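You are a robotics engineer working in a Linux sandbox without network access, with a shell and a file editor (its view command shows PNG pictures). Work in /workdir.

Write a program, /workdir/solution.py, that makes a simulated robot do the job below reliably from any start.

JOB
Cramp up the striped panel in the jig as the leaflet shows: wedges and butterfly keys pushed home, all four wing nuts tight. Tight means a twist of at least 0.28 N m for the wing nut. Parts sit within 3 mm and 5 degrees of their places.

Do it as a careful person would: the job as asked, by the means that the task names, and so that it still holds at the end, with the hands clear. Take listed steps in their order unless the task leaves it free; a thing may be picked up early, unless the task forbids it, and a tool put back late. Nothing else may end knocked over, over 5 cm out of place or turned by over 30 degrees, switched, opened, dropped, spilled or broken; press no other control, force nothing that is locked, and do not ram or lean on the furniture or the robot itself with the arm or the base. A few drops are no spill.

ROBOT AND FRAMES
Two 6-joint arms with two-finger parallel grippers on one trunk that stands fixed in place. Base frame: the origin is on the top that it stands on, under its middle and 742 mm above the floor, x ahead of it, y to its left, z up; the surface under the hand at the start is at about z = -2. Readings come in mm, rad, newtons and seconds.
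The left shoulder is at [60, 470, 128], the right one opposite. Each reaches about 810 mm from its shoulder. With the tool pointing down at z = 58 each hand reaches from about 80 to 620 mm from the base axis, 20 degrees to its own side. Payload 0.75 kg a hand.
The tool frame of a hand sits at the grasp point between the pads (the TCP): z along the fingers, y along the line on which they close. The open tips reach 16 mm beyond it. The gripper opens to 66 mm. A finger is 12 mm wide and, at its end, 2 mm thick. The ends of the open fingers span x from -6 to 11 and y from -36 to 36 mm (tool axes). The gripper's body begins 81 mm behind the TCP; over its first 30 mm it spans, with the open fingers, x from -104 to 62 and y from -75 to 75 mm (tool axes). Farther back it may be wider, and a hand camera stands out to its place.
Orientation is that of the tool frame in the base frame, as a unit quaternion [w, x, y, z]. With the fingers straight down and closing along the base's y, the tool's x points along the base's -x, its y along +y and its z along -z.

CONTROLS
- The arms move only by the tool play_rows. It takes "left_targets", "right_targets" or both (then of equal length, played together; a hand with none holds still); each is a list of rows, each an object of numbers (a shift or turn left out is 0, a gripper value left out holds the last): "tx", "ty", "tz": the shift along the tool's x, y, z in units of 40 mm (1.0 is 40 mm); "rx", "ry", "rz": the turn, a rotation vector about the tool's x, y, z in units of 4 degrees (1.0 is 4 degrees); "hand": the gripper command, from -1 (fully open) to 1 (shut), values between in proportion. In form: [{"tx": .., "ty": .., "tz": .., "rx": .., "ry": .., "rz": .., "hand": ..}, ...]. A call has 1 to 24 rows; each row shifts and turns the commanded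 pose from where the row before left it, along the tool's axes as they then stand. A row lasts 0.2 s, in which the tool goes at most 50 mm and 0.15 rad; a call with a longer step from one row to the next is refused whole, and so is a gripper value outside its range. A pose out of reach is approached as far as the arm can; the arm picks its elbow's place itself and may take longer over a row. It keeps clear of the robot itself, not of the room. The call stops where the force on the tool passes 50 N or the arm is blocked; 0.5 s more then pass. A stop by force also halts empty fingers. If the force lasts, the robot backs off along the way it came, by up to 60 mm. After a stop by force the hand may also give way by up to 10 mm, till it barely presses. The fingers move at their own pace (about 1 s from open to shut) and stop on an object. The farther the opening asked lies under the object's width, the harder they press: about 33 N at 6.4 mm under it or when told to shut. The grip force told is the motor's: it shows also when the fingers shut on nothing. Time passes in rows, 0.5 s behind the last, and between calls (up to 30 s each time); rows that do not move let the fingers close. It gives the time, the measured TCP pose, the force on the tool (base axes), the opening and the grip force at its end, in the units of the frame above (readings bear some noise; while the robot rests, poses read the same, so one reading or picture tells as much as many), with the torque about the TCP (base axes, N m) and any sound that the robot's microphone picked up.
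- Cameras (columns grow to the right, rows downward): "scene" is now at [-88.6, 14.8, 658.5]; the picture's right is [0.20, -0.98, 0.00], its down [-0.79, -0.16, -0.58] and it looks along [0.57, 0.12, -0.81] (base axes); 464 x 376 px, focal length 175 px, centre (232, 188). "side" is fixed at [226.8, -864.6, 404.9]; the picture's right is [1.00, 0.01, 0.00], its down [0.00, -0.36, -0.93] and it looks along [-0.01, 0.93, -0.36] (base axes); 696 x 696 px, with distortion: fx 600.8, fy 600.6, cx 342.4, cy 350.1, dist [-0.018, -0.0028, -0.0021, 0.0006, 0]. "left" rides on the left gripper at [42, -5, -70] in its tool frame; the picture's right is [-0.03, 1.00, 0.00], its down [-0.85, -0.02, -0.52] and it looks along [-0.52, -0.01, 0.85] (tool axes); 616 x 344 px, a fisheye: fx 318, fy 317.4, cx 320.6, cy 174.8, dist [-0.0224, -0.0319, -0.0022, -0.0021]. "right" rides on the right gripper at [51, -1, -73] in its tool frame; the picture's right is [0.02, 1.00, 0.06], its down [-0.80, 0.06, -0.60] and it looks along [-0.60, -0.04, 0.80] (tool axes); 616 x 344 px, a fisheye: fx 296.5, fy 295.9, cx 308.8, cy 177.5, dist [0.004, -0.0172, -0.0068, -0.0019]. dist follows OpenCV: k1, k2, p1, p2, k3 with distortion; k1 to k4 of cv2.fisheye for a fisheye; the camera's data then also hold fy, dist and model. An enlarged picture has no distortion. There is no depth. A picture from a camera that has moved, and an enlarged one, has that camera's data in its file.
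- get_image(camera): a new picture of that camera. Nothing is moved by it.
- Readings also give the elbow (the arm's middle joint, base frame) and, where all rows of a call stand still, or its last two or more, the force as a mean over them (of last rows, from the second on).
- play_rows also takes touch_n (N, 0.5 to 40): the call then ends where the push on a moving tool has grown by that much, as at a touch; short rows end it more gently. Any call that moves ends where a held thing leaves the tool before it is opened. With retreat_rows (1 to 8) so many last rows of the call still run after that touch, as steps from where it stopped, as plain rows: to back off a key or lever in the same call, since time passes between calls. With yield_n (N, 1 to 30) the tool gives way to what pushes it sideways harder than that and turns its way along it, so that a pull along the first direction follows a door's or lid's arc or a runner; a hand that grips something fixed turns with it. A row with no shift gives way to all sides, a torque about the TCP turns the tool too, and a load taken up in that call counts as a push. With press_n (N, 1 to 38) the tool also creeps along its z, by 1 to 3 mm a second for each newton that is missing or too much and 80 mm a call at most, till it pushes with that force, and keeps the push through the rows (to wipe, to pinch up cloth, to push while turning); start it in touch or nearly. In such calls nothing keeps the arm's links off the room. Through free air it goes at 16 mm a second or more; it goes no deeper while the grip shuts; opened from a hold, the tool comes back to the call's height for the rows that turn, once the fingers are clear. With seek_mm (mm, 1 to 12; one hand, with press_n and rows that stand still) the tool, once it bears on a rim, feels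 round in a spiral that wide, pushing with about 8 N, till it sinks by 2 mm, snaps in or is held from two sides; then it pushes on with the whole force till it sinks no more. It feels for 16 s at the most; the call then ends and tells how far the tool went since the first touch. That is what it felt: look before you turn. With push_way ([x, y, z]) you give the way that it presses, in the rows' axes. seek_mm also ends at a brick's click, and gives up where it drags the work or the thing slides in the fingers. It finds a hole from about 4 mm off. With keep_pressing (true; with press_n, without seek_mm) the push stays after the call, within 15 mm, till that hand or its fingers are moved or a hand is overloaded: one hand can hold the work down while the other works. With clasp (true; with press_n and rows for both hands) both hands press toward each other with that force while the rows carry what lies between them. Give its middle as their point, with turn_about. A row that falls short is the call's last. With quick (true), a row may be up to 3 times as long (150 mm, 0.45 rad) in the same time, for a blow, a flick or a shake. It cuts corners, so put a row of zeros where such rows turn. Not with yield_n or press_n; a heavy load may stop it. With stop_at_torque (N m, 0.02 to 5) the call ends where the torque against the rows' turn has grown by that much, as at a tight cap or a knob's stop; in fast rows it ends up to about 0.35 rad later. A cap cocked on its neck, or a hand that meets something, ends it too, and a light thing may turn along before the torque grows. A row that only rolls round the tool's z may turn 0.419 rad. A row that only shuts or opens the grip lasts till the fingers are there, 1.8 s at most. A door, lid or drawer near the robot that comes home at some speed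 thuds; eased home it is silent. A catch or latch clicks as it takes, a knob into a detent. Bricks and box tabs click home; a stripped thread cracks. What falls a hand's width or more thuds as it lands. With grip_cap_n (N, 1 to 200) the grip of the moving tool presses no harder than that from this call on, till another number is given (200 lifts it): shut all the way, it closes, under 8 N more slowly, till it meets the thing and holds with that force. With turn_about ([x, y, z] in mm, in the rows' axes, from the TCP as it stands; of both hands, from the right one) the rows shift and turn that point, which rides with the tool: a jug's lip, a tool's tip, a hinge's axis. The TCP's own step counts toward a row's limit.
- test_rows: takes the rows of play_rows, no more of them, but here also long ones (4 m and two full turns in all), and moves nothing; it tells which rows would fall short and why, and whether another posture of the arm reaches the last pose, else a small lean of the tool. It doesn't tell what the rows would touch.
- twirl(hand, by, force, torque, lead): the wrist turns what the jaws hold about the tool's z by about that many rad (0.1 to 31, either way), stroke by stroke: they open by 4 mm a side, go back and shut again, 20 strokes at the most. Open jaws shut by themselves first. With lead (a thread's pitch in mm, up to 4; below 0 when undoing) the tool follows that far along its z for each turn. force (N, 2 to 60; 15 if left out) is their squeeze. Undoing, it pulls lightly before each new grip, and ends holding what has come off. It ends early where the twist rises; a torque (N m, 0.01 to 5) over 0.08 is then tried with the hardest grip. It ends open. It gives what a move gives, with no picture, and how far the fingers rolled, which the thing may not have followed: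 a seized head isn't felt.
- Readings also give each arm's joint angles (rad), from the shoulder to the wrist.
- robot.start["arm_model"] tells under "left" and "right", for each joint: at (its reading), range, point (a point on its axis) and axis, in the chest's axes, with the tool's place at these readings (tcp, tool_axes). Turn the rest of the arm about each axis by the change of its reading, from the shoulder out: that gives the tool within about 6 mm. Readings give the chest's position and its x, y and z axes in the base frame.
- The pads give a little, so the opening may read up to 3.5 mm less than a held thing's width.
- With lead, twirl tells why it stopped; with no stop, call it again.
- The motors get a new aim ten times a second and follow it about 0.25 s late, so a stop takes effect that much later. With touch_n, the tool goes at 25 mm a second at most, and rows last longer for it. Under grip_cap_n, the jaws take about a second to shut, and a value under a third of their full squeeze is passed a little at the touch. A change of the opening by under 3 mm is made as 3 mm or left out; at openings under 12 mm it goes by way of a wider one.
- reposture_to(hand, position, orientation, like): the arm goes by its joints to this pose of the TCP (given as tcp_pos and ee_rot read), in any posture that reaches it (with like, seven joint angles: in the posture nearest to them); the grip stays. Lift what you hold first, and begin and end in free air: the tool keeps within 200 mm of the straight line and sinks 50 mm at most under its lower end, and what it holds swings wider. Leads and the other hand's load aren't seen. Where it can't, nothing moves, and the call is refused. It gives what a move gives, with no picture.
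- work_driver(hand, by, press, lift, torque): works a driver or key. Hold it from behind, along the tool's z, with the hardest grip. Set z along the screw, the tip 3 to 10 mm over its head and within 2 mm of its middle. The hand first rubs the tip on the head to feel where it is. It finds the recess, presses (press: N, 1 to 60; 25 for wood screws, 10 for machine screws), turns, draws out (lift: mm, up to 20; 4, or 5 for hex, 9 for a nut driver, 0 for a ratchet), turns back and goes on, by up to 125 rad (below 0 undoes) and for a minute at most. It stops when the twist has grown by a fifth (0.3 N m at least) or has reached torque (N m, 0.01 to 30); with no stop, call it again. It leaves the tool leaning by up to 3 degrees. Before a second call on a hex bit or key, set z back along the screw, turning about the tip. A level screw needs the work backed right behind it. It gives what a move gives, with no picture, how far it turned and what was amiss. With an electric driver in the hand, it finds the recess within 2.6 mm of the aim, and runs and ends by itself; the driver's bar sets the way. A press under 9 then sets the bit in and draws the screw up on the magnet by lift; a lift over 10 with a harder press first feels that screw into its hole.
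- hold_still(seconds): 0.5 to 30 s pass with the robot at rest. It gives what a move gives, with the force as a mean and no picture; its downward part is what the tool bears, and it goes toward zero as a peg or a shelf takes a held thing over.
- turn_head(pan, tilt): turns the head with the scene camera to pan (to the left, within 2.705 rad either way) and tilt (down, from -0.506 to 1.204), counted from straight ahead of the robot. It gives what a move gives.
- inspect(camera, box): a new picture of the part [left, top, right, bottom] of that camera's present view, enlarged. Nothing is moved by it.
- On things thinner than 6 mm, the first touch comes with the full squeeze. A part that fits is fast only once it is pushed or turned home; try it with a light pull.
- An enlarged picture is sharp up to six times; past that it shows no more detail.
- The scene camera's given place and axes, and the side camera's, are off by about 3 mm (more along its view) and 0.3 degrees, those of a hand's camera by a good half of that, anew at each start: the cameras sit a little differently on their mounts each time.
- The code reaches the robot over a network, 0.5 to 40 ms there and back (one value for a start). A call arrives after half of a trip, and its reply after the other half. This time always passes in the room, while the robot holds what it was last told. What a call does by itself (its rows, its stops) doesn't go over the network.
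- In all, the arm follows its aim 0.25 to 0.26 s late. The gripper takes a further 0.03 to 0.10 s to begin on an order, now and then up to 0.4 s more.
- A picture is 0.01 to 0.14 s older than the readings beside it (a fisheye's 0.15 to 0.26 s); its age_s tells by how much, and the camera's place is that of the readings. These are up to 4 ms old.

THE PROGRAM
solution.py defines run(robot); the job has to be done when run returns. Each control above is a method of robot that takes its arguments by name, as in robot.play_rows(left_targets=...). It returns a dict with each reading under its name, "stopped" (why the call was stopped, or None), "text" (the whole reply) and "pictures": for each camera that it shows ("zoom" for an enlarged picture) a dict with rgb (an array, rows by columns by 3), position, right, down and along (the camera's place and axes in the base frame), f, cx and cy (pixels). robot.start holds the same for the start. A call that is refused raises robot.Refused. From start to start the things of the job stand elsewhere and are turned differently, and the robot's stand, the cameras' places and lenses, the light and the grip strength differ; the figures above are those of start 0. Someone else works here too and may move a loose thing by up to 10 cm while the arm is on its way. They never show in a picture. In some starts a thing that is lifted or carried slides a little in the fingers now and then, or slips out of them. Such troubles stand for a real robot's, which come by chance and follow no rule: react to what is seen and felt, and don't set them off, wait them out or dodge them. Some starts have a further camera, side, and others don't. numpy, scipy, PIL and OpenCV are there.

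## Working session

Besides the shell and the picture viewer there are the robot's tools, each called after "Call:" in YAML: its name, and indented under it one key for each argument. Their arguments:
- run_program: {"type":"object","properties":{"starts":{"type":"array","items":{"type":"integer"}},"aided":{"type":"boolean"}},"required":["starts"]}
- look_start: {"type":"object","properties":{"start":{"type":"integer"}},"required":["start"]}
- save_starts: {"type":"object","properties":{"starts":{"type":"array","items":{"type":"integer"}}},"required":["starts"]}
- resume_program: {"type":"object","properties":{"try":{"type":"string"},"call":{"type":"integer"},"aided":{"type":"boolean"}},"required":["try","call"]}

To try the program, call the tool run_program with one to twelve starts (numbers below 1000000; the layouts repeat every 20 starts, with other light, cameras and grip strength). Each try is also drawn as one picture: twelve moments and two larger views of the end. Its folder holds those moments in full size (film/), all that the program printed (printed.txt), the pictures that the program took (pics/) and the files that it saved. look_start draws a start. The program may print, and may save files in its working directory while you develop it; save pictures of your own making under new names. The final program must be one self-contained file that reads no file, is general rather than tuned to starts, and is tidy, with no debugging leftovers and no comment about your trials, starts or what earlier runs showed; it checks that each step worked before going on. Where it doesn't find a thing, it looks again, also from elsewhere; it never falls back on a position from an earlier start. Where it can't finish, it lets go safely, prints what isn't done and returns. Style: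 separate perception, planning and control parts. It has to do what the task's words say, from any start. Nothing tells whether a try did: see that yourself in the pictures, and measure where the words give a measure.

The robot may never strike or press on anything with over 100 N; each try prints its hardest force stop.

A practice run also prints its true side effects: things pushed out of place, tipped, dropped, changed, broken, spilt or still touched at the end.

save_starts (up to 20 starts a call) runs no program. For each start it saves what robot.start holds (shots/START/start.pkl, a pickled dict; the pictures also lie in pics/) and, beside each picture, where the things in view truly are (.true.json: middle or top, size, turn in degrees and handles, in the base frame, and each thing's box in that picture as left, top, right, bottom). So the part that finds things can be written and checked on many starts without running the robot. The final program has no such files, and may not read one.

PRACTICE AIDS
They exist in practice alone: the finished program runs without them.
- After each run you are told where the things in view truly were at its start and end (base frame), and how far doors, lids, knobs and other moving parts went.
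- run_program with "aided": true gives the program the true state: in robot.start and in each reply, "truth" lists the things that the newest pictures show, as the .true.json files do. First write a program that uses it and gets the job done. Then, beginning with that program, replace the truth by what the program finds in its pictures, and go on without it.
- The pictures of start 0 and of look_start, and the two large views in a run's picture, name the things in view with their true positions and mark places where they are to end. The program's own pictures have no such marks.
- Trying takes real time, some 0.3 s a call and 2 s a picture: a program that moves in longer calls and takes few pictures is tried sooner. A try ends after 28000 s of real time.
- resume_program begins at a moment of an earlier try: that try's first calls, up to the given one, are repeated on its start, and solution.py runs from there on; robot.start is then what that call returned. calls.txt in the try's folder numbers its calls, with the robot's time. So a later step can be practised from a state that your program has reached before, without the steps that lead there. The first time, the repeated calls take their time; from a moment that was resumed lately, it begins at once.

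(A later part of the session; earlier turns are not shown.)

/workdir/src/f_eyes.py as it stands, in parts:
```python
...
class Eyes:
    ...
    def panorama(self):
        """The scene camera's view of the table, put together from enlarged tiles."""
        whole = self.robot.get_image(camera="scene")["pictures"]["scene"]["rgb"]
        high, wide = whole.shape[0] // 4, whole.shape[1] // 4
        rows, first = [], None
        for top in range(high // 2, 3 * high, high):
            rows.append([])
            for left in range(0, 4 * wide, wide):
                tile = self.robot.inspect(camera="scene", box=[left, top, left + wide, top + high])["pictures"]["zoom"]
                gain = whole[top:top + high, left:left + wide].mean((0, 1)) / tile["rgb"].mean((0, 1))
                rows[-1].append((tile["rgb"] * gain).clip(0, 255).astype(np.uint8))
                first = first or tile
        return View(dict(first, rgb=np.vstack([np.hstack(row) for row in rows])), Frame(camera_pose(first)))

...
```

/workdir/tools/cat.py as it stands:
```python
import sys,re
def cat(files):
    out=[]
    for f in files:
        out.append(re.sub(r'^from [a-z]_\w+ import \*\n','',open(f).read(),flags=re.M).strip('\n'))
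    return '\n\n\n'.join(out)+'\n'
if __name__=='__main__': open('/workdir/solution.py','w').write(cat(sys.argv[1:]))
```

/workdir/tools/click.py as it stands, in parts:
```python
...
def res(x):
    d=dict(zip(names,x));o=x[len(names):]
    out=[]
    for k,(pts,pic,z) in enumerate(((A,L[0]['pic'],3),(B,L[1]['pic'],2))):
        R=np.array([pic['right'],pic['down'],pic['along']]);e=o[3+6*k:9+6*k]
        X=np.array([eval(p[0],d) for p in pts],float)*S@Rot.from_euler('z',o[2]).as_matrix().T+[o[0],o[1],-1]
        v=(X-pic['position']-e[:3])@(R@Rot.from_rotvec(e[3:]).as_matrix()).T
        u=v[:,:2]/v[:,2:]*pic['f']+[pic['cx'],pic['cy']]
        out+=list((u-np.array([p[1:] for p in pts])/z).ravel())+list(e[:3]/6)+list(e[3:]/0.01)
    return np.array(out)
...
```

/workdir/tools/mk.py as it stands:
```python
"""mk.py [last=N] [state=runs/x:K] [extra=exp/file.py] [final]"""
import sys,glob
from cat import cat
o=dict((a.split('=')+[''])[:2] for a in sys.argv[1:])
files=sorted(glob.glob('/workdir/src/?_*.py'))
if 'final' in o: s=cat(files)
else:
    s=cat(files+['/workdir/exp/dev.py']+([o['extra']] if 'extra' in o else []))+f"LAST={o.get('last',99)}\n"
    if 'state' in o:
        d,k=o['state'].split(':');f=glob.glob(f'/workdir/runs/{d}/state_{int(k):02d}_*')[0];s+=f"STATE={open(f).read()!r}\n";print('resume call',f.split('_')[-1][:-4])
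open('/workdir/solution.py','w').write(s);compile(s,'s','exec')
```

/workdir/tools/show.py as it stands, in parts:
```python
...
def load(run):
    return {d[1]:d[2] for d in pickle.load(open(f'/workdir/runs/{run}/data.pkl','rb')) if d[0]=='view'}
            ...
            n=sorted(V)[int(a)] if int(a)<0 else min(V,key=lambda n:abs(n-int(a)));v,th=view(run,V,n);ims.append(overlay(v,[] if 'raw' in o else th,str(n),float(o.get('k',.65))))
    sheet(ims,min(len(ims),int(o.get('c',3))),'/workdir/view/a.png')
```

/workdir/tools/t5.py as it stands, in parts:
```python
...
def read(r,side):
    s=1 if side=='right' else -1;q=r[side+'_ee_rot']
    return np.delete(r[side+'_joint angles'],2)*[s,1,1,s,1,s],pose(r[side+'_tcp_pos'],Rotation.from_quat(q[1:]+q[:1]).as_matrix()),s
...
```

```bash
cd /workdir && python tools/mk.py final && python - <<'E'
import ast,re,collections
s=open('solution.py').read(); t=ast.parse(s)
words=collections.Counter(re.findall(r'[A-Za-z_]\w*',s))
for n in ast.walk(t):
    if isinstance(n,(ast.FunctionDef,ast.ClassDef)) and words[n.name]<2 and not n.name.startswith('__'): print('unused def',n.name)
    if isinstance(n,ast.FunctionDef):
        loads={x.id for x in ast.walk(n) if isinstance(x,ast.Name) and isinstance(x.ctx,ast.Load)}
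        for a in n.args.args:
            if a.arg not in loads: print('unused arg',n.name,a.arg)
        for x in ast.walk(n):
            if isinstance(x,ast.Name) and isinstance(x.ctx,ast.Store) and x.id not in loads and x.id!='_': print('unused local',n.name,x.id)
    if isinstance(n,ast.Attribute) and isinstance(n.ctx,ast.Store) and words[n.attr]<2: print('unused attr',n.attr)
    if isinstance(n,(ast.Import,ast.ImportFrom)):
        for a in n.names:
            if words[a.asname or a.name]<2: print('unused import',a.name)
for n in t.body:
    if isinstance(n,ast.Assign):
        for x in ast.walk(n.targets[0]):
            if isinstance(x,ast.Name) and words[x.id]<2: print('unused const',x.id)
print(len(s.splitlines()))
E
grep -n "#" solution.py | grep -v "=====" ; grep -n "open(\|print(" solution.py; head -32 solution.py
```

```text
2275
31:# GEOMETRY: poses (4 x 4, mm) and solid models
264:# MODELS: the arms
325:# MODELS: the parts and their places in the jig (nominal mm; z = 0 is a thing's foot)
337:# The directions of its own that a part may have up when it lies, and the lean from which it falls back on its foot.
515:# PERCEPTION: fitting solid models to the edges in pictures
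799:# PERCEPTION: finding the things on the table
1086:# PERCEPTION: keeping the scene and the hands true to the pictures
1239:# PLANNING: grips, hand-overs and ways through the air
1268:    pinches = {  # turns, width, height of the fingertips, cost
1572:# CONTROL: one arm
1696:        if len(aims) == 1:  # Very short steps are not followed, so the aim takes a detour within the waist's friction.
1748:# CONTROL: what the hands can do, guided by sight
1764:    # ---- through the air
1794:    # ---- looking
1848:    # ---- fetching
1894:    # ---- putting
1984:    # ---- pushing and turning
2041:# THE JOB: the leaflet's steps, each checked and, if need be, done again
2108:    # ---- finding and checking
2134:    # ---- putting the parts in
2200:    # ---- bringing them home
2069:                print(f"Stopped, because {trouble}. Not home or not checked:",
2073:            print("The panel is cramped up.")
2106:        print("The hands could not be taken out of the way.")
2273:        print(f"Nothing is done, because {trouble}.")
"""Cramps up the striped panel: staves, wedges, butterfly keys, bars, washers and wing nuts.

MODELS      the arms, the parts and the parts' seats in the jig
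PERCEPTION  finds the things, and where the hands truly are, by fitting the models to pictures
PLANNING    chooses grips, hand-overs and ways through the air
CONTROL     moves the soft arms; fetches, inserts, pushes and turns
THE JOB     takes the leaflet's steps in their order and checks each
"""

import collections
import contextlib
import copy
import functools
import itertools
import time

import cv2
import numpy as np
from scipy import ndimage
from scipy.linalg import block_diag
from scipy.spatial import ConvexHull
from scipy.spatial.transform import Rotation
from scipy.stats import theilslopes


class Trouble(Exception):
    """A step did not work."""


# ======================================================================================
# GEOMETRY: poses (4 x 4, mm) and solid models
# ======================================================================================
```

Call:
run_program:
  starts: [160,161,162,163,164,165,166,167,168,169,170,171]

```text
start 160: the program ran to its end; ended at 2323 s after 1596 calls; force stops 0; side effects: none; picture: runs/044_start160/film.png
truly, at the start (base frame, mm): dark stave middle [321.0, 483.0, 8.0], turned 99.0 degrees; light stave middle [201.0, 456.0, 8.0], turned 96.0 degrees; dark stave middle [475.0, 392.0, 8.0], turned -91.0 degrees; butterfly key middle [514.0, 216.0, 10.0], turned -75.0 degrees; butterfly key middle [604.0, 380.0, 10.0], turned -90.0 degrees; butterfly key middle [552.0, 336.0, 10.0], turned -131.0 degrees; butterfly key middle [552.0, 459.0, 10.0], turned -80.0 degrees; clamping bar middle [352.0, -114.0, 10.0], turned -9.0 degrees; clamping bar middle [304.0, -187.0, 10.0], turned -15.0 degrees; red wedge middle [356.0, -305.0, 44.0], turned 80.0 degrees; red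 wedge middle [344.0, -371.0, 44.0], turned 80.0 degrees; thick washer middle [242.0, -284.0, 19.0], turned -121.0 degrees; thick washer middle [230.0, -351.0, 19.0], turned 81.0 degrees; thick washer middle [299.0, -295.0, 19.0], turned -87.0 degrees; thick washer middle [287.0, -361.0, 19.0], turned 96.0 degrees; wing nut middle [132.0, -276.0, 19.0], turned -137.0 degrees
truly, at the end (base frame, mm): dark stave middle [392.0, 88.0, 41.0], turned 83.0 degrees; light stave middle [341.0, 93.0, 41.0], turned -97.0 degrees; dark stave middle [290.0, 99.0, 41.0], turned -97.0 degrees; butterfly key middle [314.0, 75.0, 53.0], turned -97.0 degrees; butterfly key middle [324.0, 160.0, 53.0], turned 83.0 degrees; butterfly key middle [369.0, 112.0, 53.0], turned -97.0 degrees; butterfly key middle [360.0, 27.0, 53.0], turned -97.0 degrees; clamping bar middle [328.0, -16.0, 63.0], turned 173.0 degrees; clamping bar middle [353.0, 203.0, 63.0], turned 173.0 degrees; red wedge middle [265.0, 151.0, 53.0], turned -97.0 degrees; red wedge middle [254.0, 57.0, 53.0], turned -97.0 degrees; thick washer middle [432.0, -28.0, 77.0], turned -66.0 degrees; thick washer middle [224.0, -4.0, 77.0], turned -41.0 degrees; thick washer middle [250.0, 215.0, 77.0], turned -142.0 degrees; thick washer middle [458.0, 191.0, 77.0], turned -114.0 degrees; wing nut middle [250.0, 216.0, 90.0], turned -163.0 degrees
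The panel is cramped up.

start 161: the program ran to its end; ended at 1137 s after 682 calls; force stops 0; side effects: none; picture: runs/044_start161/film.png
truly, at the start (base frame, mm): dark stave middle [122.0, 174.0, 0.0], turned -90.0 degrees; light stave middle [411.0, 310.0, 0.0], turned -91.0 degrees; dark stave middle [274.0, 276.0, 0.0], turned -68.0 degrees; butterfly key middle [476.0, 26.0, 2.0], turned -87.0 degrees; butterfly key middle [453.0, 123.0, 2.0], turned -104.0 degrees; butterfly key middle [551.0, 273.0, 2.0], turned -116.0 degrees; butterfly key middle [494.0, 281.0, 2.0], turned -90.0 degrees; clamping bar middle [355.0, -298.0, 2.0], turned -7.0 degrees; clamping bar middle [365.0, -397.0, 2.0], turned -8.0 degrees; red wedge middle [448.0, -522.0, 35.0], turned 75.0 degrees; red wedge middle [431.0, -584.0, 35.0], turned 75.0 degrees; thick washer middle [341.0, -494.0, 10.0], turned 62.0 degrees; thick washer middle [325.0, -556.0, 10.0], turned 72.0 degrees; thick washer middle [394.0, -508.0, 10.0], turned 66.0 degrees; thick washer middle [378.0, -570.0, 10.0], turned 74.0 degrees; wing nut middle [225.0, -470.0, 10.0], turned 138.0 degrees
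truly, at the end (base frame, mm): dark stave middle [284.0, -16.0, 47.0], turned -91.0 degrees; light stave middle [327.0, -101.0, 32.0], turned -92.0 degrees; dark stave middle [376.0, -103.0, 32.0], turned 88.0 degrees; butterfly key middle [306.0, 45.0, 64.0], turned -91.0 degrees; butterfly key middle [349.0, -163.0, 43.0], turned 88.0 degrees; butterfly key middle [306.0, -37.0, 63.0], turned -91.0 degrees; butterfly key middle [352.0, -81.0, 43.0], turned 88.0 degrees; clamping bar middle [355.0, -298.0, 2.0], turned -7.0 degrees; clamping bar middle [365.0, -397.0, 2.0], turned -8.0 degrees; red wedge middle [252.0, -143.0, 33.0], turned 88.0 degrees; red wedge middle [255.0, -53.0, 33.0], turned 88.0 degrees; thick washer middle [340.0, -494.0, 10.0], turned 62.0 degrees; thick washer middle [324.0, -556.0, 10.0], turned 71.0 degrees; thick washer middle [393.0, -508.0, 10.0], turned 66.0 degrees; thick washer middle [377.0, -570.0, 10.0], turned 74.0 degrees; wing nut middle [224.0, -470.0, 10.0], turned 138.0 degrees
Stopped, because the key is not where it was. Not home or not checked: 4 x key, 2 x bar, 4 x washer, 4 x nut, 2 x wedge

start 162: the program ran to its end; ended at 1980 s after 1313 calls; force stops 0; side effects: none; picture: runs/044_start162/film.png
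truly, at the start (base frame, mm): dark stave middle [105.0, 232.0, 9.0], turned -108.0 degrees; light stave middle [253.0, 256.0, 9.0], turned -74.0 degrees; dark stave middle [374.0, 245.0, 9.0], turned -79.0 degrees; butterfly key middle [508.0, 166.0, 11.0], turned -70.0 degrees; butterfly key middle [497.0, 249.0, 11.0], turned -102.0 degrees; butterfly key middle [453.0, 189.0, 11.0], turned -69.0 degrees; butterfly key middle [493.0, 316.0, 11.0], turned -65.0 degrees; clamping bar middle [230.0, -296.0, 11.0], turned 5.0 degrees; clamping bar middle [361.0, -376.0, 11.0], turned 4.0 degrees; red wedge middle [557.0, -446.0, 47.0], turned 94.0 degrees; red wedge middle [562.0, -516.0, 47.0], turned 94.0 degrees; thick washer middle [437.0, -455.0, 21.0], turned -81.0 degrees; thick washer middle [442.0, -525.0, 21.0], turned -93.0 degrees; thick washer middle [497.0, -451.0, 21.0], turned -70.0 degrees; thick washer middle [502.0, -520.0, 21.0], turned -89.0 degrees; wing nut middle [307.0, -472.0, 20.0], turned 31.0 degrees
truly, at the end (base frame, mm): dark stave middle [369.0, -80.0, 44.0], turned 97.0 degrees; light stave middle [316.0, -86.0, 44.0], turned 97.0 degrees; dark stave middle [263.0, -92.0, 44.0], turned -83.0 degrees; butterfly key middle [281.0, -23.0, 56.0], turned -83.0 degrees; butterfly key middle [340.0, -60.0, 57.0], turned -83.0 degrees; butterfly key middle [351.0, -149.0, 56.0], turned 97.0 degrees; butterfly key middle [293.0, -111.0, 56.0], turned 97.0 degrees; clamping bar middle [303.0, 28.0, 66.0], turned -173.0 degrees; clamping bar middle [329.0, -201.0, 66.0], turned -173.0 degrees; red wedge middle [225.0, -49.0, 56.0], turned 97.0 degrees; red wedge middle [237.0, -146.0, 56.0], turned 97.0 degrees; thick washer middle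 [223.0, -213.0, 81.0], turned -129.0 degrees; thick washer middle [438.0, -187.0, 81.0], turned -62.0 degrees; thick washer middle [194.0, 14.0, 81.0], turned 142.0 degrees; thick washer middle [410.0, 41.0, 81.0], turned -122.0 degrees; wing nut middle [438.0, -187.0, 95.0], turned 151.0 degrees
The panel is cramped up.

start 163: the program ran to its end; ended at 657 s after 397 calls; force stops 0; side effects: none; picture: runs/044_start163/film.png
truly, at the start (base frame, mm): dark stave middle [154.0, 161.0, 10.0], turned -93.0 degrees; light stave middle [289.0, 321.0, 10.0], turned -76.0 degrees; dark stave middle [446.0, 258.0, 10.0], turned -102.0 degrees; butterfly key middle [486.0, 56.0, 12.0], turned -50.0 degrees; butterfly key middle [494.0, 130.0, 12.0], turned -80.0 degrees; butterfly key middle [593.0, 264.0, 12.0], turned -69.0 degrees; butterfly key middle [567.0, 174.0, 12.0], turned -88.0 degrees; clamping bar middle [412.0, -287.0, 12.0], turned 0.0 degrees; clamping bar middle [325.0, -370.0, 12.0], turned 7.0 degrees; red wedge middle [458.0, -481.0, 46.0], turned 84.0 degrees; red wedge middle [451.0, -548.0, 46.0], turned 84.0 degrees; thick washer middle [343.0, -469.0, 21.0], turned 77.0 degrees; thick washer middle [336.0, -536.0, 21.0], turned 75.0 degrees; thick washer middle [400.0, -476.0, 21.0], turned -89.0 degrees; thick washer middle [393.0, -542.0, 21.0], turned -77.0 degrees; wing nut middle [223.0, -478.0, 20.0], turned -49.0 degrees
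truly, at the end (base frame, mm): dark stave middle [272.0, -79.0, 43.0], turned -94.0 degrees; light stave middle [323.0, -82.0, 43.0], turned -94.0 degrees; dark stave middle [375.0, -85.0, 43.0], turned 86.0 degrees; butterfly key middle [486.0, 56.0, 12.0], turned -50.0 degrees; butterfly key middle [494.0, 130.0, 12.0], turned -80.0 degrees; butterfly key middle [593.0, 264.0, 12.0], turned -69.0 degrees; butterfly key middle [567.0, 174.0, 12.0], turned -88.0 degrees; clamping bar middle [412.0, -287.0, 12.0], turned 0.0 degrees; clamping bar middle [325.0, -370.0, 12.0], turned 7.0 degrees; red wedge middle [458.0, -481.0, 46.0], turned 84.0 degrees; red wedge middle [451.0, -548.0, 46.0], turned 84.0 degrees; thick washer middle [343.0, -469.0, 21.0], turned 77.0 degrees; thick washer middle [336.0, -536.0, 21.0], turned 75.0 degrees; thick washer middle [400.0, -476.0, 21.0], turned -89.0 degrees; thick washer middle [393.0, -542.0, 21.0], turned -77.0 degrees; wing nut middle [223.0, -478.0, 20.0], turned -49.0 degrees
Stopped, because the right arm has no clear way. Not home or not checked: 2 x wedge, 4 x key, 2 x bar, 4 x washer, 4 x nut

start 164: the program ran to its end; ended at 2198 s after 1484 calls; force stops 0; side effects: none; picture: runs/044_start164/film.png
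truly, at the start (base frame, mm): dark stave middle [285.0, 308.0, 10.0], turned -98.0 degrees; light stave middle [155.0, 224.0, 10.0], turned -95.0 degrees; dark stave middle [382.0, 265.0, 10.0], turned -86.0 degrees; butterfly key middle [529.0, 148.0, 12.0], turned -50.0 degrees; butterfly key middle [552.0, 224.0, 12.0], turned -115.0 degrees; butterfly key middle [582.0, 271.0, 12.0], turned -61.0 degrees; butterfly key middle [478.0, 238.0, 12.0], turned -73.0 degrees; clamping bar middle [348.0, -294.0, 12.0], turned 3.0 degrees; clamping bar middle [348.0, -374.0, 12.0], turned 6.0 degrees; red wedge middle [490.0, -447.0, 48.0], turned 107.0 degrees; red wedge middle [510.0, -514.0, 48.0], turned 107.0 degrees; thick washer middle [374.0, -482.0, 21.0], turned -91.0 degrees; thick washer middle [394.0, -548.0, 21.0], turned -54.0 degrees; thick washer middle [431.0, -465.0, 21.0], turned 82.0 degrees; thick washer middle [451.0, -532.0, 21.0], turned 87.0 degrees; wing nut middle [260.0, -531.0, 21.0], turned 99.0 degrees
truly, at the end (base frame, mm): dark stave middle [392.0, -79.0, 45.0], turned 92.0 degrees; light stave middle [338.0, -80.0, 45.0], turned 92.0 degrees; dark stave middle [285.0, -82.0, 45.0], turned -88.0 degrees; butterfly key middle [309.0, -14.0, 57.0], turned -88.0 degrees; butterfly key middle [367.0, -147.0, 57.0], turned -88.0 degrees; butterfly key middle [312.0, -104.0, 57.0], turned -88.0 degrees; butterfly key middle [364.0, -57.0, 57.0], turned -88.0 degrees; clamping bar middle [340.0, -198.0, 68.0], turned 2.0 degrees; clamping bar middle [335.0, 36.0, 68.0], turned -178.0 degrees; red wedge middle [253.0, -134.0, 57.0], turned 92.0 degrees; red wedge middle [250.0, -33.0, 57.0], turned -88.0 degrees; thick washer middle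 [232.0, -200.0, 82.0], turned 134.0 degrees; thick washer middle [451.0, -193.0, 82.0], turned -75.0 degrees; thick washer middle [226.0, 32.0, 82.0], turned -149.0 degrees; thick washer middle [444.0, 39.0, 82.0], turned -162.0 degrees; wing nut middle [225.0, 32.0, 96.0], turned -170.0 degrees
The panel is cramped up.

start 165: the program ran to its end; ended at 2239 s after 1493 calls; force stops 0; side effects: none; picture: runs/044_start165/film.png
truly, at the start (base frame, mm): dark stave middle [101.0, 262.0, 1.0], turned -118.0 degrees; light stave middle [371.0, 322.0, 1.0], turned -102.0 degrees; dark stave middle [253.0, 292.0, 1.0], turned -94.0 degrees; butterfly key middle [545.0, 178.0, 3.0], turned -57.0 degrees; butterfly key middle [447.0, 227.0, 3.0], turned -89.0 degrees; butterfly key middle [505.0, 354.0, 3.0], turned -96.0 degrees; butterfly key middle [523.0, 411.0, 3.0], turned -58.0 degrees; clamping bar middle [443.0, -230.0, 3.0], turned 7.0 degrees; clamping bar middle [408.0, -311.0, 3.0], turned 9.0 degrees; red wedge middle [529.0, -394.0, 37.0], turned 98.0 degrees; red wedge middle [539.0, -459.0, 37.0], turned 98.0 degrees; thick washer middle [417.0, -410.0, 12.0], turned -90.0 degrees; thick washer middle [426.0, -476.0, 12.0], turned 86.0 degrees; thick washer middle [472.0, -402.0, 12.0], turned -77.0 degrees; thick washer middle [482.0, -468.0, 12.0], turned 112.0 degrees; wing nut middle [294.0, -431.0, 12.0], turned 10.0 degrees
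truly, at the end (base frame, mm): dark stave middle [280.0, -39.0, 34.0], turned -85.0 degrees; light stave middle [331.0, -35.0, 34.0], turned 95.0 degrees; dark stave middle [381.0, -31.0, 34.0], turned 95.0 degrees; butterfly key middle [300.0, 27.0, 46.0], turned -85.0 degrees; butterfly key middle [361.0, -96.0, 46.0], turned -85.0 degrees; butterfly key middle [354.0, -11.0, 46.0], turned 95.0 degrees; butterfly key middle [307.0, -58.0, 46.0], turned 95.0 degrees; clamping bar middle [322.0, 74.0, 56.0], turned 5.0 degrees; clamping bar middle [339.0, -145.0, 56.0], turned -175.0 degrees; red wedge middle [245.0, 4.0, 46.0], turned 95.0 degrees; red wedge middle [253.0, -89.0, 46.0], turned 95.0 degrees; thick washer middle [443.0, -135.0, 70.0], turned 144.0 degrees; thick washer middle [236.0, -153.0, 70.0], turned -6.0 degrees; thick washer middle [218.0, 65.0, 70.0], turned 46.0 degrees; thick washer middle [424.0, 84.0, 70.0], turned -131.0 degrees; wing nut middle [218.0, 65.0, 83.0], turned 87.0 degrees
The panel is cramped up.

start 166: the program ran to its end; ended at 1269 s after 846 calls; force stops 0; side effects: none; picture: runs/044_start166/film.png
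truly, at the start (base frame, mm): dark stave middle [257.0, 272.0, 6.0], turned -123.0 degrees; light stave middle [137.0, 262.0, 6.0], turned -103.0 degrees; dark stave middle [392.0, 283.0, 6.0], turned -112.0 degrees; butterfly key middle [542.0, 144.0, 8.0], turned -57.0 degrees; butterfly key middle [556.0, 218.0, 8.0], turned -115.0 degrees; butterfly key middle [559.0, 265.0, 8.0], turned -83.0 degrees; butterfly key middle [515.0, 323.0, 8.0], turned -68.0 degrees; clamping bar middle [276.0, -269.0, 8.0], turned -8.0 degrees; clamping bar middle [373.0, -352.0, 8.0], turned -9.0 degrees; red wedge middle [455.0, -429.0, 41.0], turned -83.0 degrees; red wedge middle [462.0, -494.0, 41.0], turned 96.0 degrees; thick washer middle [345.0, -442.0, 17.0], turned 80.0 degrees; thick washer middle [352.0, -506.0, 17.0], turned 104.0 degrees; thick washer middle [399.0, -436.0, 17.0], turned -89.0 degrees; thick washer middle [407.0, -500.0, 17.0], turned -89.0 degrees; wing nut middle [223.0, -454.0, 17.0], turned -56.0 degrees
truly, at the end (base frame, mm): dark stave middle [271.0, -70.0, 38.0], turned -90.0 degrees; light stave middle [321.0, -70.0, 38.0], turned 90.0 degrees; dark stave middle [370.0, -70.0, 38.0], turned 90.0 degrees; butterfly key middle [295.0, -91.0, 50.0], turned -90.0 degrees; butterfly key middle [296.0, -8.0, 50.0], turned -90.0 degrees; butterfly key middle [345.0, -132.0, 50.0], turned 90.0 degrees; butterfly key middle [345.0, -49.0, 50.0], turned -90.0 degrees; clamping bar middle [321.0, -178.0, 59.0], turned 0.0 degrees; clamping bar middle [319.0, 36.0, 59.0], turned -1.0 degrees; red wedge middle [241.0, -25.0, 50.0], turned -90.0 degrees; red wedge middle [241.0, -116.0, 50.0], turned 90.0 degrees; thick washer middle [220.0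, -177.0, 73.0], turned -106.0 degrees; thick washer middle [421.0, -177.0, 73.0], turned 98.0 degrees; thick washer middle [219.0, 36.0, 73.0], turned 82.0 degrees; thick washer middle [422.0, 36.0, 73.0], turned -61.0 degrees; wing nut middle [158.0, 0.0, 4.0], turned 1.0 degrees
Stopped, because no hand can get at the nut. Not home or not checked: 4 x nut, 4 x key, 2 x wedge

start 167: the program ran to its end; ended at 1884 s after 1273 calls; force stops 0; side effects: none; picture: runs/044_start167/film.png
truly, at the start (base frame, mm): dark stave middle [275.0, 325.0, 9.0], turned 92.0 degrees; light stave middle [116.0, 205.0, 9.0], turned 86.0 degrees; dark stave middle [382.0, 275.0, 9.0], turned -87.0 degrees; butterfly key middle [472.0, 85.0, 11.0], turned -98.0 degrees; butterfly key middle [450.0, 206.0, 11.0], turned -78.0 degrees; butterfly key middle [529.0, 255.0, 11.0], turned -101.0 degrees; butterfly key middle [479.0, 381.0, 11.0], turned -74.0 degrees; clamping bar middle [230.0, -282.0, 11.0], turned -2.0 degrees; clamping bar middle [204.0, -338.0, 11.0], turned 3.0 degrees; red wedge middle [460.0, -465.0, 48.0], turned 84.0 degrees; red wedge middle [452.0, -536.0, 48.0], turned 84.0 degrees; thick washer middle [338.0, -452.0, 21.0], turned 92.0 degrees; thick washer middle [331.0, -522.0, 21.0], turned 98.0 degrees; thick washer middle [399.0, -460.0, 21.0], turned 91.0 degrees; thick washer middle [390.0, -529.0, 21.0], turned 65.0 degrees; wing nut middle [222.0, -429.0, 21.0], turned -94.0 degrees
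truly, at the end (base frame, mm): dark stave middle [360.0, -54.0, 45.0], turned 88.0 degrees; light stave middle [306.0, -53.0, 45.0], turned -92.0 degrees; dark stave middle [251.0, -51.0, 45.0], turned -92.0 degrees; butterfly key middle [280.0, 16.0, 57.0], turned -92.0 degrees; butterfly key middle [332.0, -122.0, 57.0], turned -92.0 degrees; butterfly key middle [334.0, -30.0, 57.0], turned -92.0 degrees; butterfly key middle [278.0, -75.0, 57.0], turned -92.0 degrees; clamping bar middle [310.0, 64.0, 68.0], turned -2.0 degrees; clamping bar middle [301.0, -170.0, 68.0], turned 179.0 degrees; red wedge middle [216.0, -102.0, 57.0], turned 88.0 degrees; red wedge middle [219.0, -1.0, 57.0], turned 88.0 degrees; thick washer middle [413.0, -173.0, 83.0], turned 68.0 degrees; thick washer middle [192.0, -167.0, 83.0], turned 44.0 degrees; thick washer middle [421.0, 60.0, 83.0], turned 130.0 degrees; thick washer middle [199.0, 68.0, 83.0], turned 102.0 degrees; wing nut middle [413.0, -174.0, 96.0], turned 43.0 degrees
The panel is cramped up.

start 168: the program ran to its end; ended at 2120 s after 1417 calls; force stops 0; side effects: none; picture: runs/044_start168/film.png
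truly, at the start (base frame, mm): dark stave middle [270.0, 439.0, 4.0], turned 89.0 degrees; light stave middle [192.0, 458.0, 4.0], turned 87.0 degrees; dark stave middle [376.0, 431.0, 4.0], turned -98.0 degrees; butterfly key middle [465.0, 270.0, 7.0], turned -116.0 degrees; butterfly key middle [463.0, 337.0, 7.0], turned -72.0 degrees; butterfly key middle [440.0, 377.0, 7.0], turned -74.0 degrees; butterfly key middle [454.0, 502.0, 7.0], turned -93.0 degrees; clamping bar middle [364.0, -120.0, 7.0], turned 2.0 degrees; clamping bar middle [240.0, -211.0, 7.0], turned 5.0 degrees; red wedge middle [519.0, -300.0, 44.0], turned 84.0 degrees; red wedge middle [511.0, -371.0, 44.0], turned 84.0 degrees; thick washer middle [395.0, -288.0, 16.0], turned 69.0 degrees; thick washer middle [389.0, -359.0, 16.0], turned 76.0 degrees; thick washer middle [457.0, -294.0, 16.0], turned 69.0 degrees; thick washer middle [449.0, -366.0, 16.0], turned 55.0 degrees; wing nut middle [287.0, -276.0, 16.0], turned -105.0 degrees
truly, at the end (base frame, mm): dark stave middle [359.0, 81.0, 40.0], turned 92.0 degrees; light stave middle [304.0, 79.0, 40.0], turned -88.0 degrees; dark stave middle [249.0, 77.0, 40.0], turned -88.0 degrees; butterfly key middle [331.0, 103.0, 53.0], turned 92.0 degrees; butterfly key middle [274.0, 147.0, 53.0], turned 92.0 degrees; butterfly key middle [278.0, 55.0, 53.0], turned -88.0 degrees; butterfly key middle [334.0, 11.0, 54.0], turned -88.0 degrees; clamping bar middle [310.0, -39.0, 64.0], turned -178.0 degrees; clamping bar middle [299.0, 199.0, 64.0], turned -178.0 degrees; red wedge middle [214.0, 127.0, 53.0], turned -88.0 degrees; red wedge middle [217.0, 25.0, 53.0], turned 92.0 degrees; thick washer middle [421.0, -34.0, 79.0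], turned -72.0 degrees; thick washer middle [197.0, -43.0, 79.0], turned 49.0 degrees; thick washer middle [188.0, 193.0, 79.0], turned -14.0 degrees; thick washer middle [412.0, 203.0, 79.0], turned -50.0 degrees; wing nut middle [196.0, -43.0, 93.0], turned 48.0 degrees
The panel is cramped up.

start 169: the program ran to its end; ended at 2032 s after 1352 calls; force stops 0; side effects: none; picture: runs/044_start169/film.png
truly, at the start (base frame, mm): dark stave middle [110.0, 216.0, 9.0], turned -100.0 degrees; light stave middle [373.0, 303.0, 9.0], turned -82.0 degrees; dark stave middle [260.0, 291.0, 9.0], turned -63.0 degrees; butterfly key middle [437.0, 120.0, 11.0], turned -100.0 degrees; butterfly key middle [452.0, 228.0, 11.0], turned -97.0 degrees; butterfly key middle [513.0, 226.0, 11.0], turned -107.0 degrees; butterfly key middle [513.0, 307.0, 11.0], turned -101.0 degrees; clamping bar middle [295.0, -251.0, 11.0], turned -6.0 degrees; clamping bar middle [279.0, -337.0, 11.0], turned 3.0 degrees; red wedge middle [472.0, -443.0, 46.0], turned 86.0 degrees; red wedge middle [467.0, -511.0, 46.0], turned 86.0 degrees; thick washer middle [354.0, -435.0, 20.0], turned -105.0 degrees; thick washer middle [350.0, -503.0, 20.0], turned -99.0 degrees; thick washer middle [412.0, -439.0, 20.0], turned 110.0 degrees; thick washer middle [407.0, -507.0, 20.0], turned 72.0 degrees; wing nut middle [225.0, -445.0, 20.0], turned 101.0 degrees
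truly, at the end (base frame, mm): dark stave middle [240.0, -57.0, 43.0], turned -92.0 degrees; light stave middle [292.0, -59.0, 43.0], turned 88.0 degrees; dark stave middle [345.0, -61.0, 43.0], turned 88.0 degrees; butterfly key middle [269.0, 8.0, 55.0], turned -92.0 degrees; butterfly key middle [265.0, -80.0, 55.0], turned 88.0 degrees; butterfly key middle [316.0, -125.0, 55.0], turned -92.0 degrees; butterfly key middle [319.0, -37.0, 55.0], turned -92.0 degrees; clamping bar middle [287.0, -173.0, 65.0], turned -2.0 degrees; clamping bar middle [296.0, 54.0, 65.0], turned 178.0 degrees; red wedge middle [206.0, -105.0, 55.0], turned 88.0 degrees; red wedge middle [209.0, -8.0, 55.0], turned 88.0 degrees; thick washer middle [395.0, -176.0, 79.0], turned 102.0 degrees; thick washer middle [180.0, -168.0, 80.0], turned 54.0 degrees; thick washer middle [404.0, 50.0, 79.0], turned 172.0 degrees; thick washer middle [190.0, 58.0, 80.0], turned -140.0 degrees; wing nut middle [395.0, -176.0, 93.0], turned -121.0 degrees
The panel is cramped up.

start 170: the program ran to its end; ended at 2218 s after 1503 calls; force stops 0; side effects: none; picture: runs/044_start170/film.png
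truly, at the start (base frame, mm): dark stave middle [94.0, 219.0, 0.0], turned -119.0 degrees; light stave middle [291.0, 221.0, 0.0], turned -105.0 degrees; dark stave middle [402.0, 258.0, 0.0], turned -93.0 degrees; butterfly key middle [539.0, 124.0, 2.0], turned -114.0 degrees; butterfly key middle [439.0, 94.0, 2.0], turned -91.0 degrees; butterfly key middle [467.0, 190.0, 2.0], turned -80.0 degrees; butterfly key middle [499.0, 311.0, 2.0], turned -84.0 degrees; clamping bar middle [343.0, -303.0, 2.0], turned 3.0 degrees; clamping bar middle [311.0, -386.0, 2.0], turned -3.0 degrees; red wedge middle [505.0, -472.0, 36.0], turned 99.0 degrees; red wedge middle [513.0, -538.0, 36.0], turned 97.0 degrees; thick washer middle [393.0, -486.0, 11.0], turned -80.0 degrees; thick washer middle [400.0, -552.0, 11.0], turned 100.0 degrees; thick washer middle [449.0, -479.0, 11.0], turned -59.0 degrees; thick washer middle [456.0, -544.0, 11.0], turned 92.0 degrees; wing nut middle [290.0, -482.0, 11.0], turned 141.0 degrees
truly, at the end (base frame, mm): dark stave middle [368.0, -105.0, 33.0], turned 88.0 degrees; light stave middle [317.0, -104.0, 33.0], turned 88.0 degrees; dark stave middle [267.0, -102.0, 33.0], turned -92.0 degrees; butterfly key middle [294.0, -40.0, 45.0], turned -93.0 degrees; butterfly key middle [341.0, -168.0, 45.0], turned -92.0 degrees; butterfly key middle [291.0, -124.0, 45.0], turned -92.0 degrees; butterfly key middle [344.0, -83.0, 45.0], turned 88.0 degrees; clamping bar middle [313.0, -213.0, 54.0], turned 178.0 degrees; clamping bar middle [321.0, 5.0, 54.0], turned 178.0 degrees; red wedge middle [234.0, -148.0, 45.0], turned 88.0 degrees; red wedge middle [237.0, -55.0, 45.0], turned -92.0 degrees; thick washer middle [210.0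, -209.0, 68.0], turned -146.0 degrees; thick washer middle [415.0, -217.0, 68.0], turned 90.0 degrees; thick washer middle [218.0, 8.0, 68.0], turned -10.0 degrees; thick washer middle [423.0, 2.0, 68.0], turned 174.0 degrees; wing nut middle [416.0, -216.0, 81.0], turned -161.0 degrees
The panel is cramped up.

start 171: the program ran to its end; ended at 2176 s after 1464 calls; force stops 0; side effects: none; picture: runs/044_start171/film.png
truly, at the start (base frame, mm): dark stave middle [188.0, 249.0, 2.0], turned -121.0 degrees; light stave middle [349.0, 373.0, 2.0], turned -76.0 degrees; dark stave middle [446.0, 368.0, 2.0], turned -85.0 degrees; butterfly key middle [513.0, 183.0, 4.0], turned -107.0 degrees; butterfly key middle [561.0, 271.0, 4.0], turned -110.0 degrees; butterfly key middle [522.0, 337.0, 4.0], turned -116.0 degrees; butterfly key middle [559.0, 395.0, 4.0], turned -129.0 degrees; clamping bar middle [351.0, -210.0, 4.0], turned -2.0 degrees; clamping bar middle [322.0, -280.0, 4.0], turned 1.0 degrees; red wedge middle [531.0, -363.0, 41.0], turned 93.0 degrees; red wedge middle [535.0, -435.0, 41.0], turned 91.0 degrees; thick washer middle [407.0, -368.0, 14.0], turned 76.0 degrees; thick washer middle [411.0, -440.0, 14.0], turned 111.0 degrees; thick washer middle [469.0, -365.0, 14.0], turned 97.0 degrees; thick washer middle [472.0, -438.0, 14.0], turned -82.0 degrees; wing nut middle [275.0, -387.0, 13.0], turned -137.0 degrees
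truly, at the end (base frame, mm): dark stave middle [283.0, 6.0, 38.0], turned -94.0 degrees; light stave middle [339.0, 2.0, 38.0], turned 86.0 degrees; dark stave middle [394.0, -1.0, 38.0], turned 86.0 degrees; butterfly key middle [309.0, -19.0, 50.0], turned -94.0 degrees; butterfly key middle [315.0, 73.0, 50.0], turned -94.0 degrees; butterfly key middle [362.0, -68.0, 50.0], turned -93.0 degrees; butterfly key middle [368.0, 24.0, 50.0], turned 86.0 degrees; clamping bar middle [330.0, -118.0, 61.0], turned 176.0 degrees; clamping bar middle [344.0, 121.0, 61.0], turned -3.0 degrees; red wedge middle [253.0, 59.0, 50.0], turned 86.0 degrees; red wedge middle [247.0, -44.0, 50.0], turned 86.0 degrees; thick washer middle [218.0, -111.0, 76.0], turned -169.0 degrees; thick washer middle [443.0, -124.0, 76.0], turned 136.0 degrees; thick washer middle [233.0, 127.0, 76.0], turned 174.0 degrees; thick washer middle [457.0, 113.0, 76.0], turned 71.0 degrees; wing nut middle [233.0, 127.0, 90.0], turned -176.0 degrees
The panel is cramped up.
```

```bash
cd /workdir && cp solution.py /tmp/final_044.py; cp -r src /tmp/src_044; ls runs/044_start161; ls runs/044_start161/pics | wc -l; ls runs/044_start161/pics | head -8; head -5 runs/044_start161/calls.txt | cut -c1-200; df -h /workdir | tail -1
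```

```text
calls.txt
film
film.png
pics
printed.txt
solution.py
514
000_left.json
000_left.png
000_right.json
000_right.png
000_scene.json
000_scene.png
000_side.json
000_side.png
1 1.8 s play_rows
2 2.7 s play_rows
3 3.1 s inspect
4 4.8 s play_rows
5 5.2 s inspect
/dev/vda        252G   18G   64G  23% /
```

View /workdir/runs/044_start161/film.png

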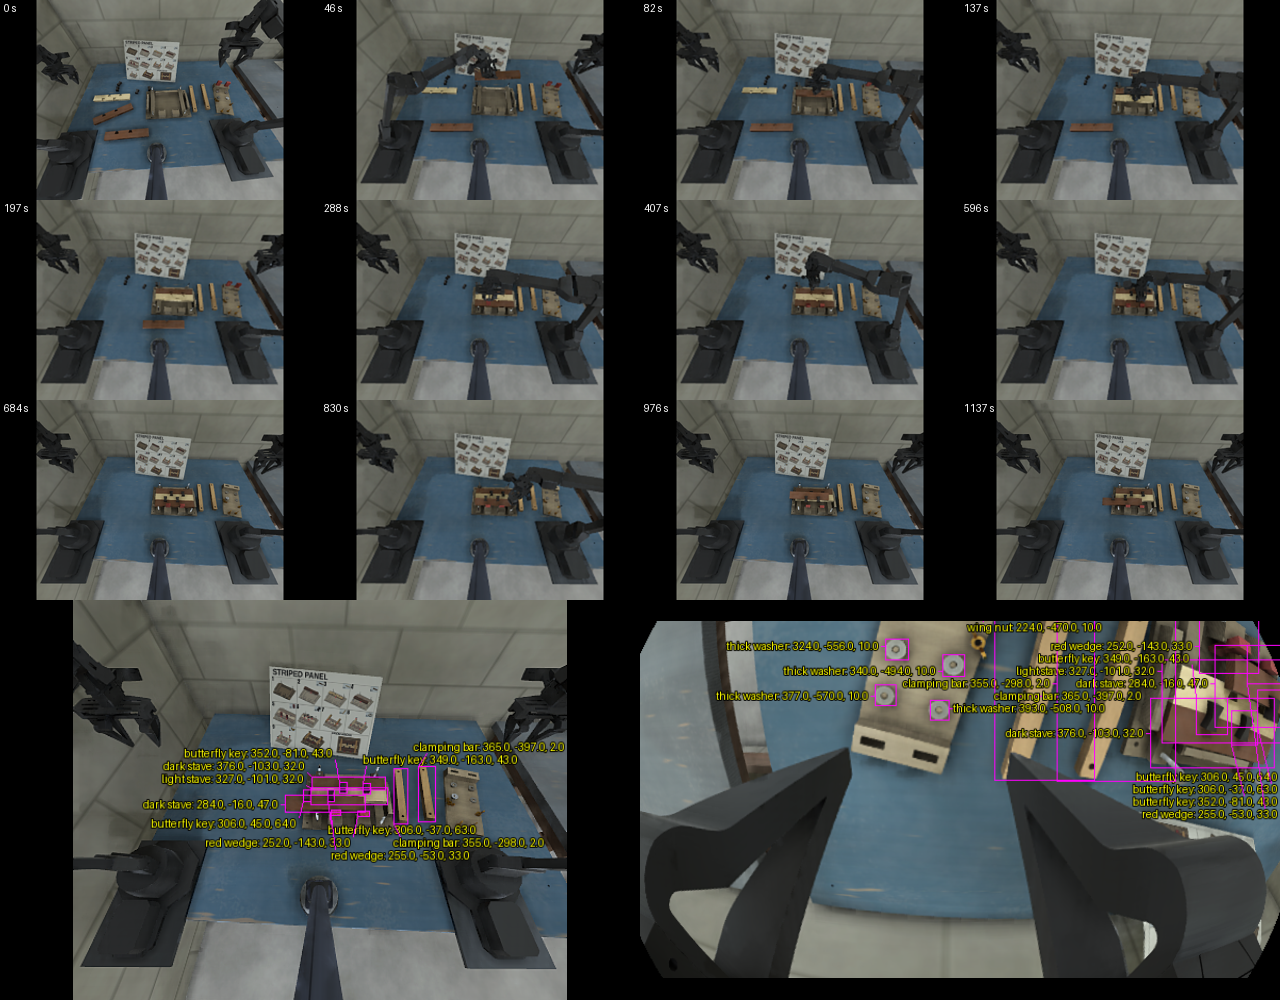

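```bash
cd /workdir && ls runs/044_start161/pics | grep png | sed -n '5,12p'; cat runs/044_start161/pics/$(ls runs/044_start161/pics | grep json | sed -n 6p); cat > tools/fp.py <<'E'
"""fp.py RUN t0 t1 [cols]: montage of hand pictures of a final run"""
import sys,glob,json,cv2,numpy as np
run=sys.argv[1]; t0,t1=map(float,sys.argv[2:4]); cols=int(sys.argv[4]) if len(sys.argv)>4 else 5
calls=[l.split() for l in open(f'/workdir/runs/{run}/calls.txt')]
pc=[(int(c[0]),float(c[1])) for c in calls if c[3] in('inspect','get_image')]
fs=sorted(f for f in glob.glob(f'/workdir/runs/{run}/pics/*_zoom.png'))
pc=[(int(c[0]),float(c[1])) for c in calls if c[3]=='inspect']
assert len(pc)==len(fs),(len(pc),len(fs))
ims=[]; S=1500//cols if cols>2 else 616
for (n,t),f in zip(pc,fs):
    if t0<=t<=t1:
        d=json.load(open(f[:-3]+'json'))
        if d['position'][2]>500: continue
        im=cv2.resize(cv2.imread(f),(S,S),interpolation=cv2.INTER_AREA); im=(255*(im/255)**.7).astype(np.uint8)
        cv2.putText(im,f'{n} {t:.0f}s',(4,18),0,.6,(0,255,255),2); ims.append(im)
while len(ims)%cols: ims.append(0*ims[0])
cv2.imwrite('/workdir/view/a.png',np.vstack([np.hstack(ims[i:i+cols]) for i in range(0,len(ims),cols)])); print(len(ims))
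E
python tools/fp.py 044_start161 590 860 6
```

```text
003_zoom.png
005_zoom.png
009_zoom.png
011_zoom.png
014_scene.png
015_zoom.png
016_zoom.png
017_zoom.png
{"position": [272.3, 448.2, 362.5], "right": [-0.0865, 0.9962, -0.0064], "down": [0.8142, 0.0743, 0.5758], "along": [0.5741, 0.0446, -0.8175], "f": 359.7, "cx": 340.0, "cy": 309.7, "age_s": 0.23}42
```

View /workdir/view/a.png

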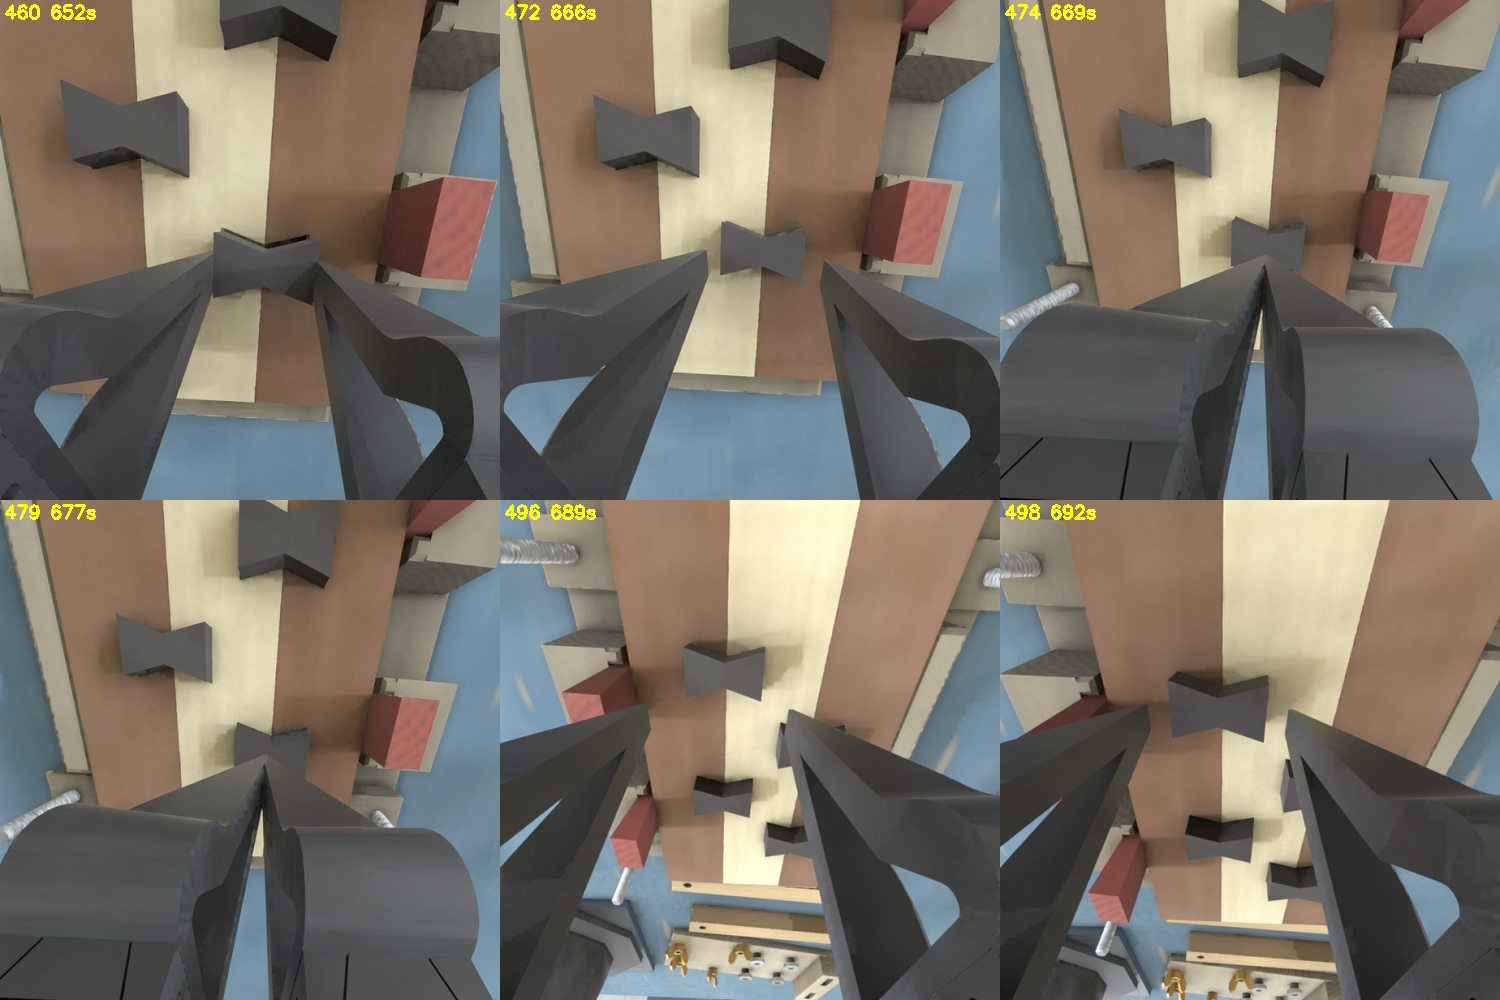

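```bash
cd /workdir && python tools/fp.py 044_start161 650 693 3
```

```text
6
```

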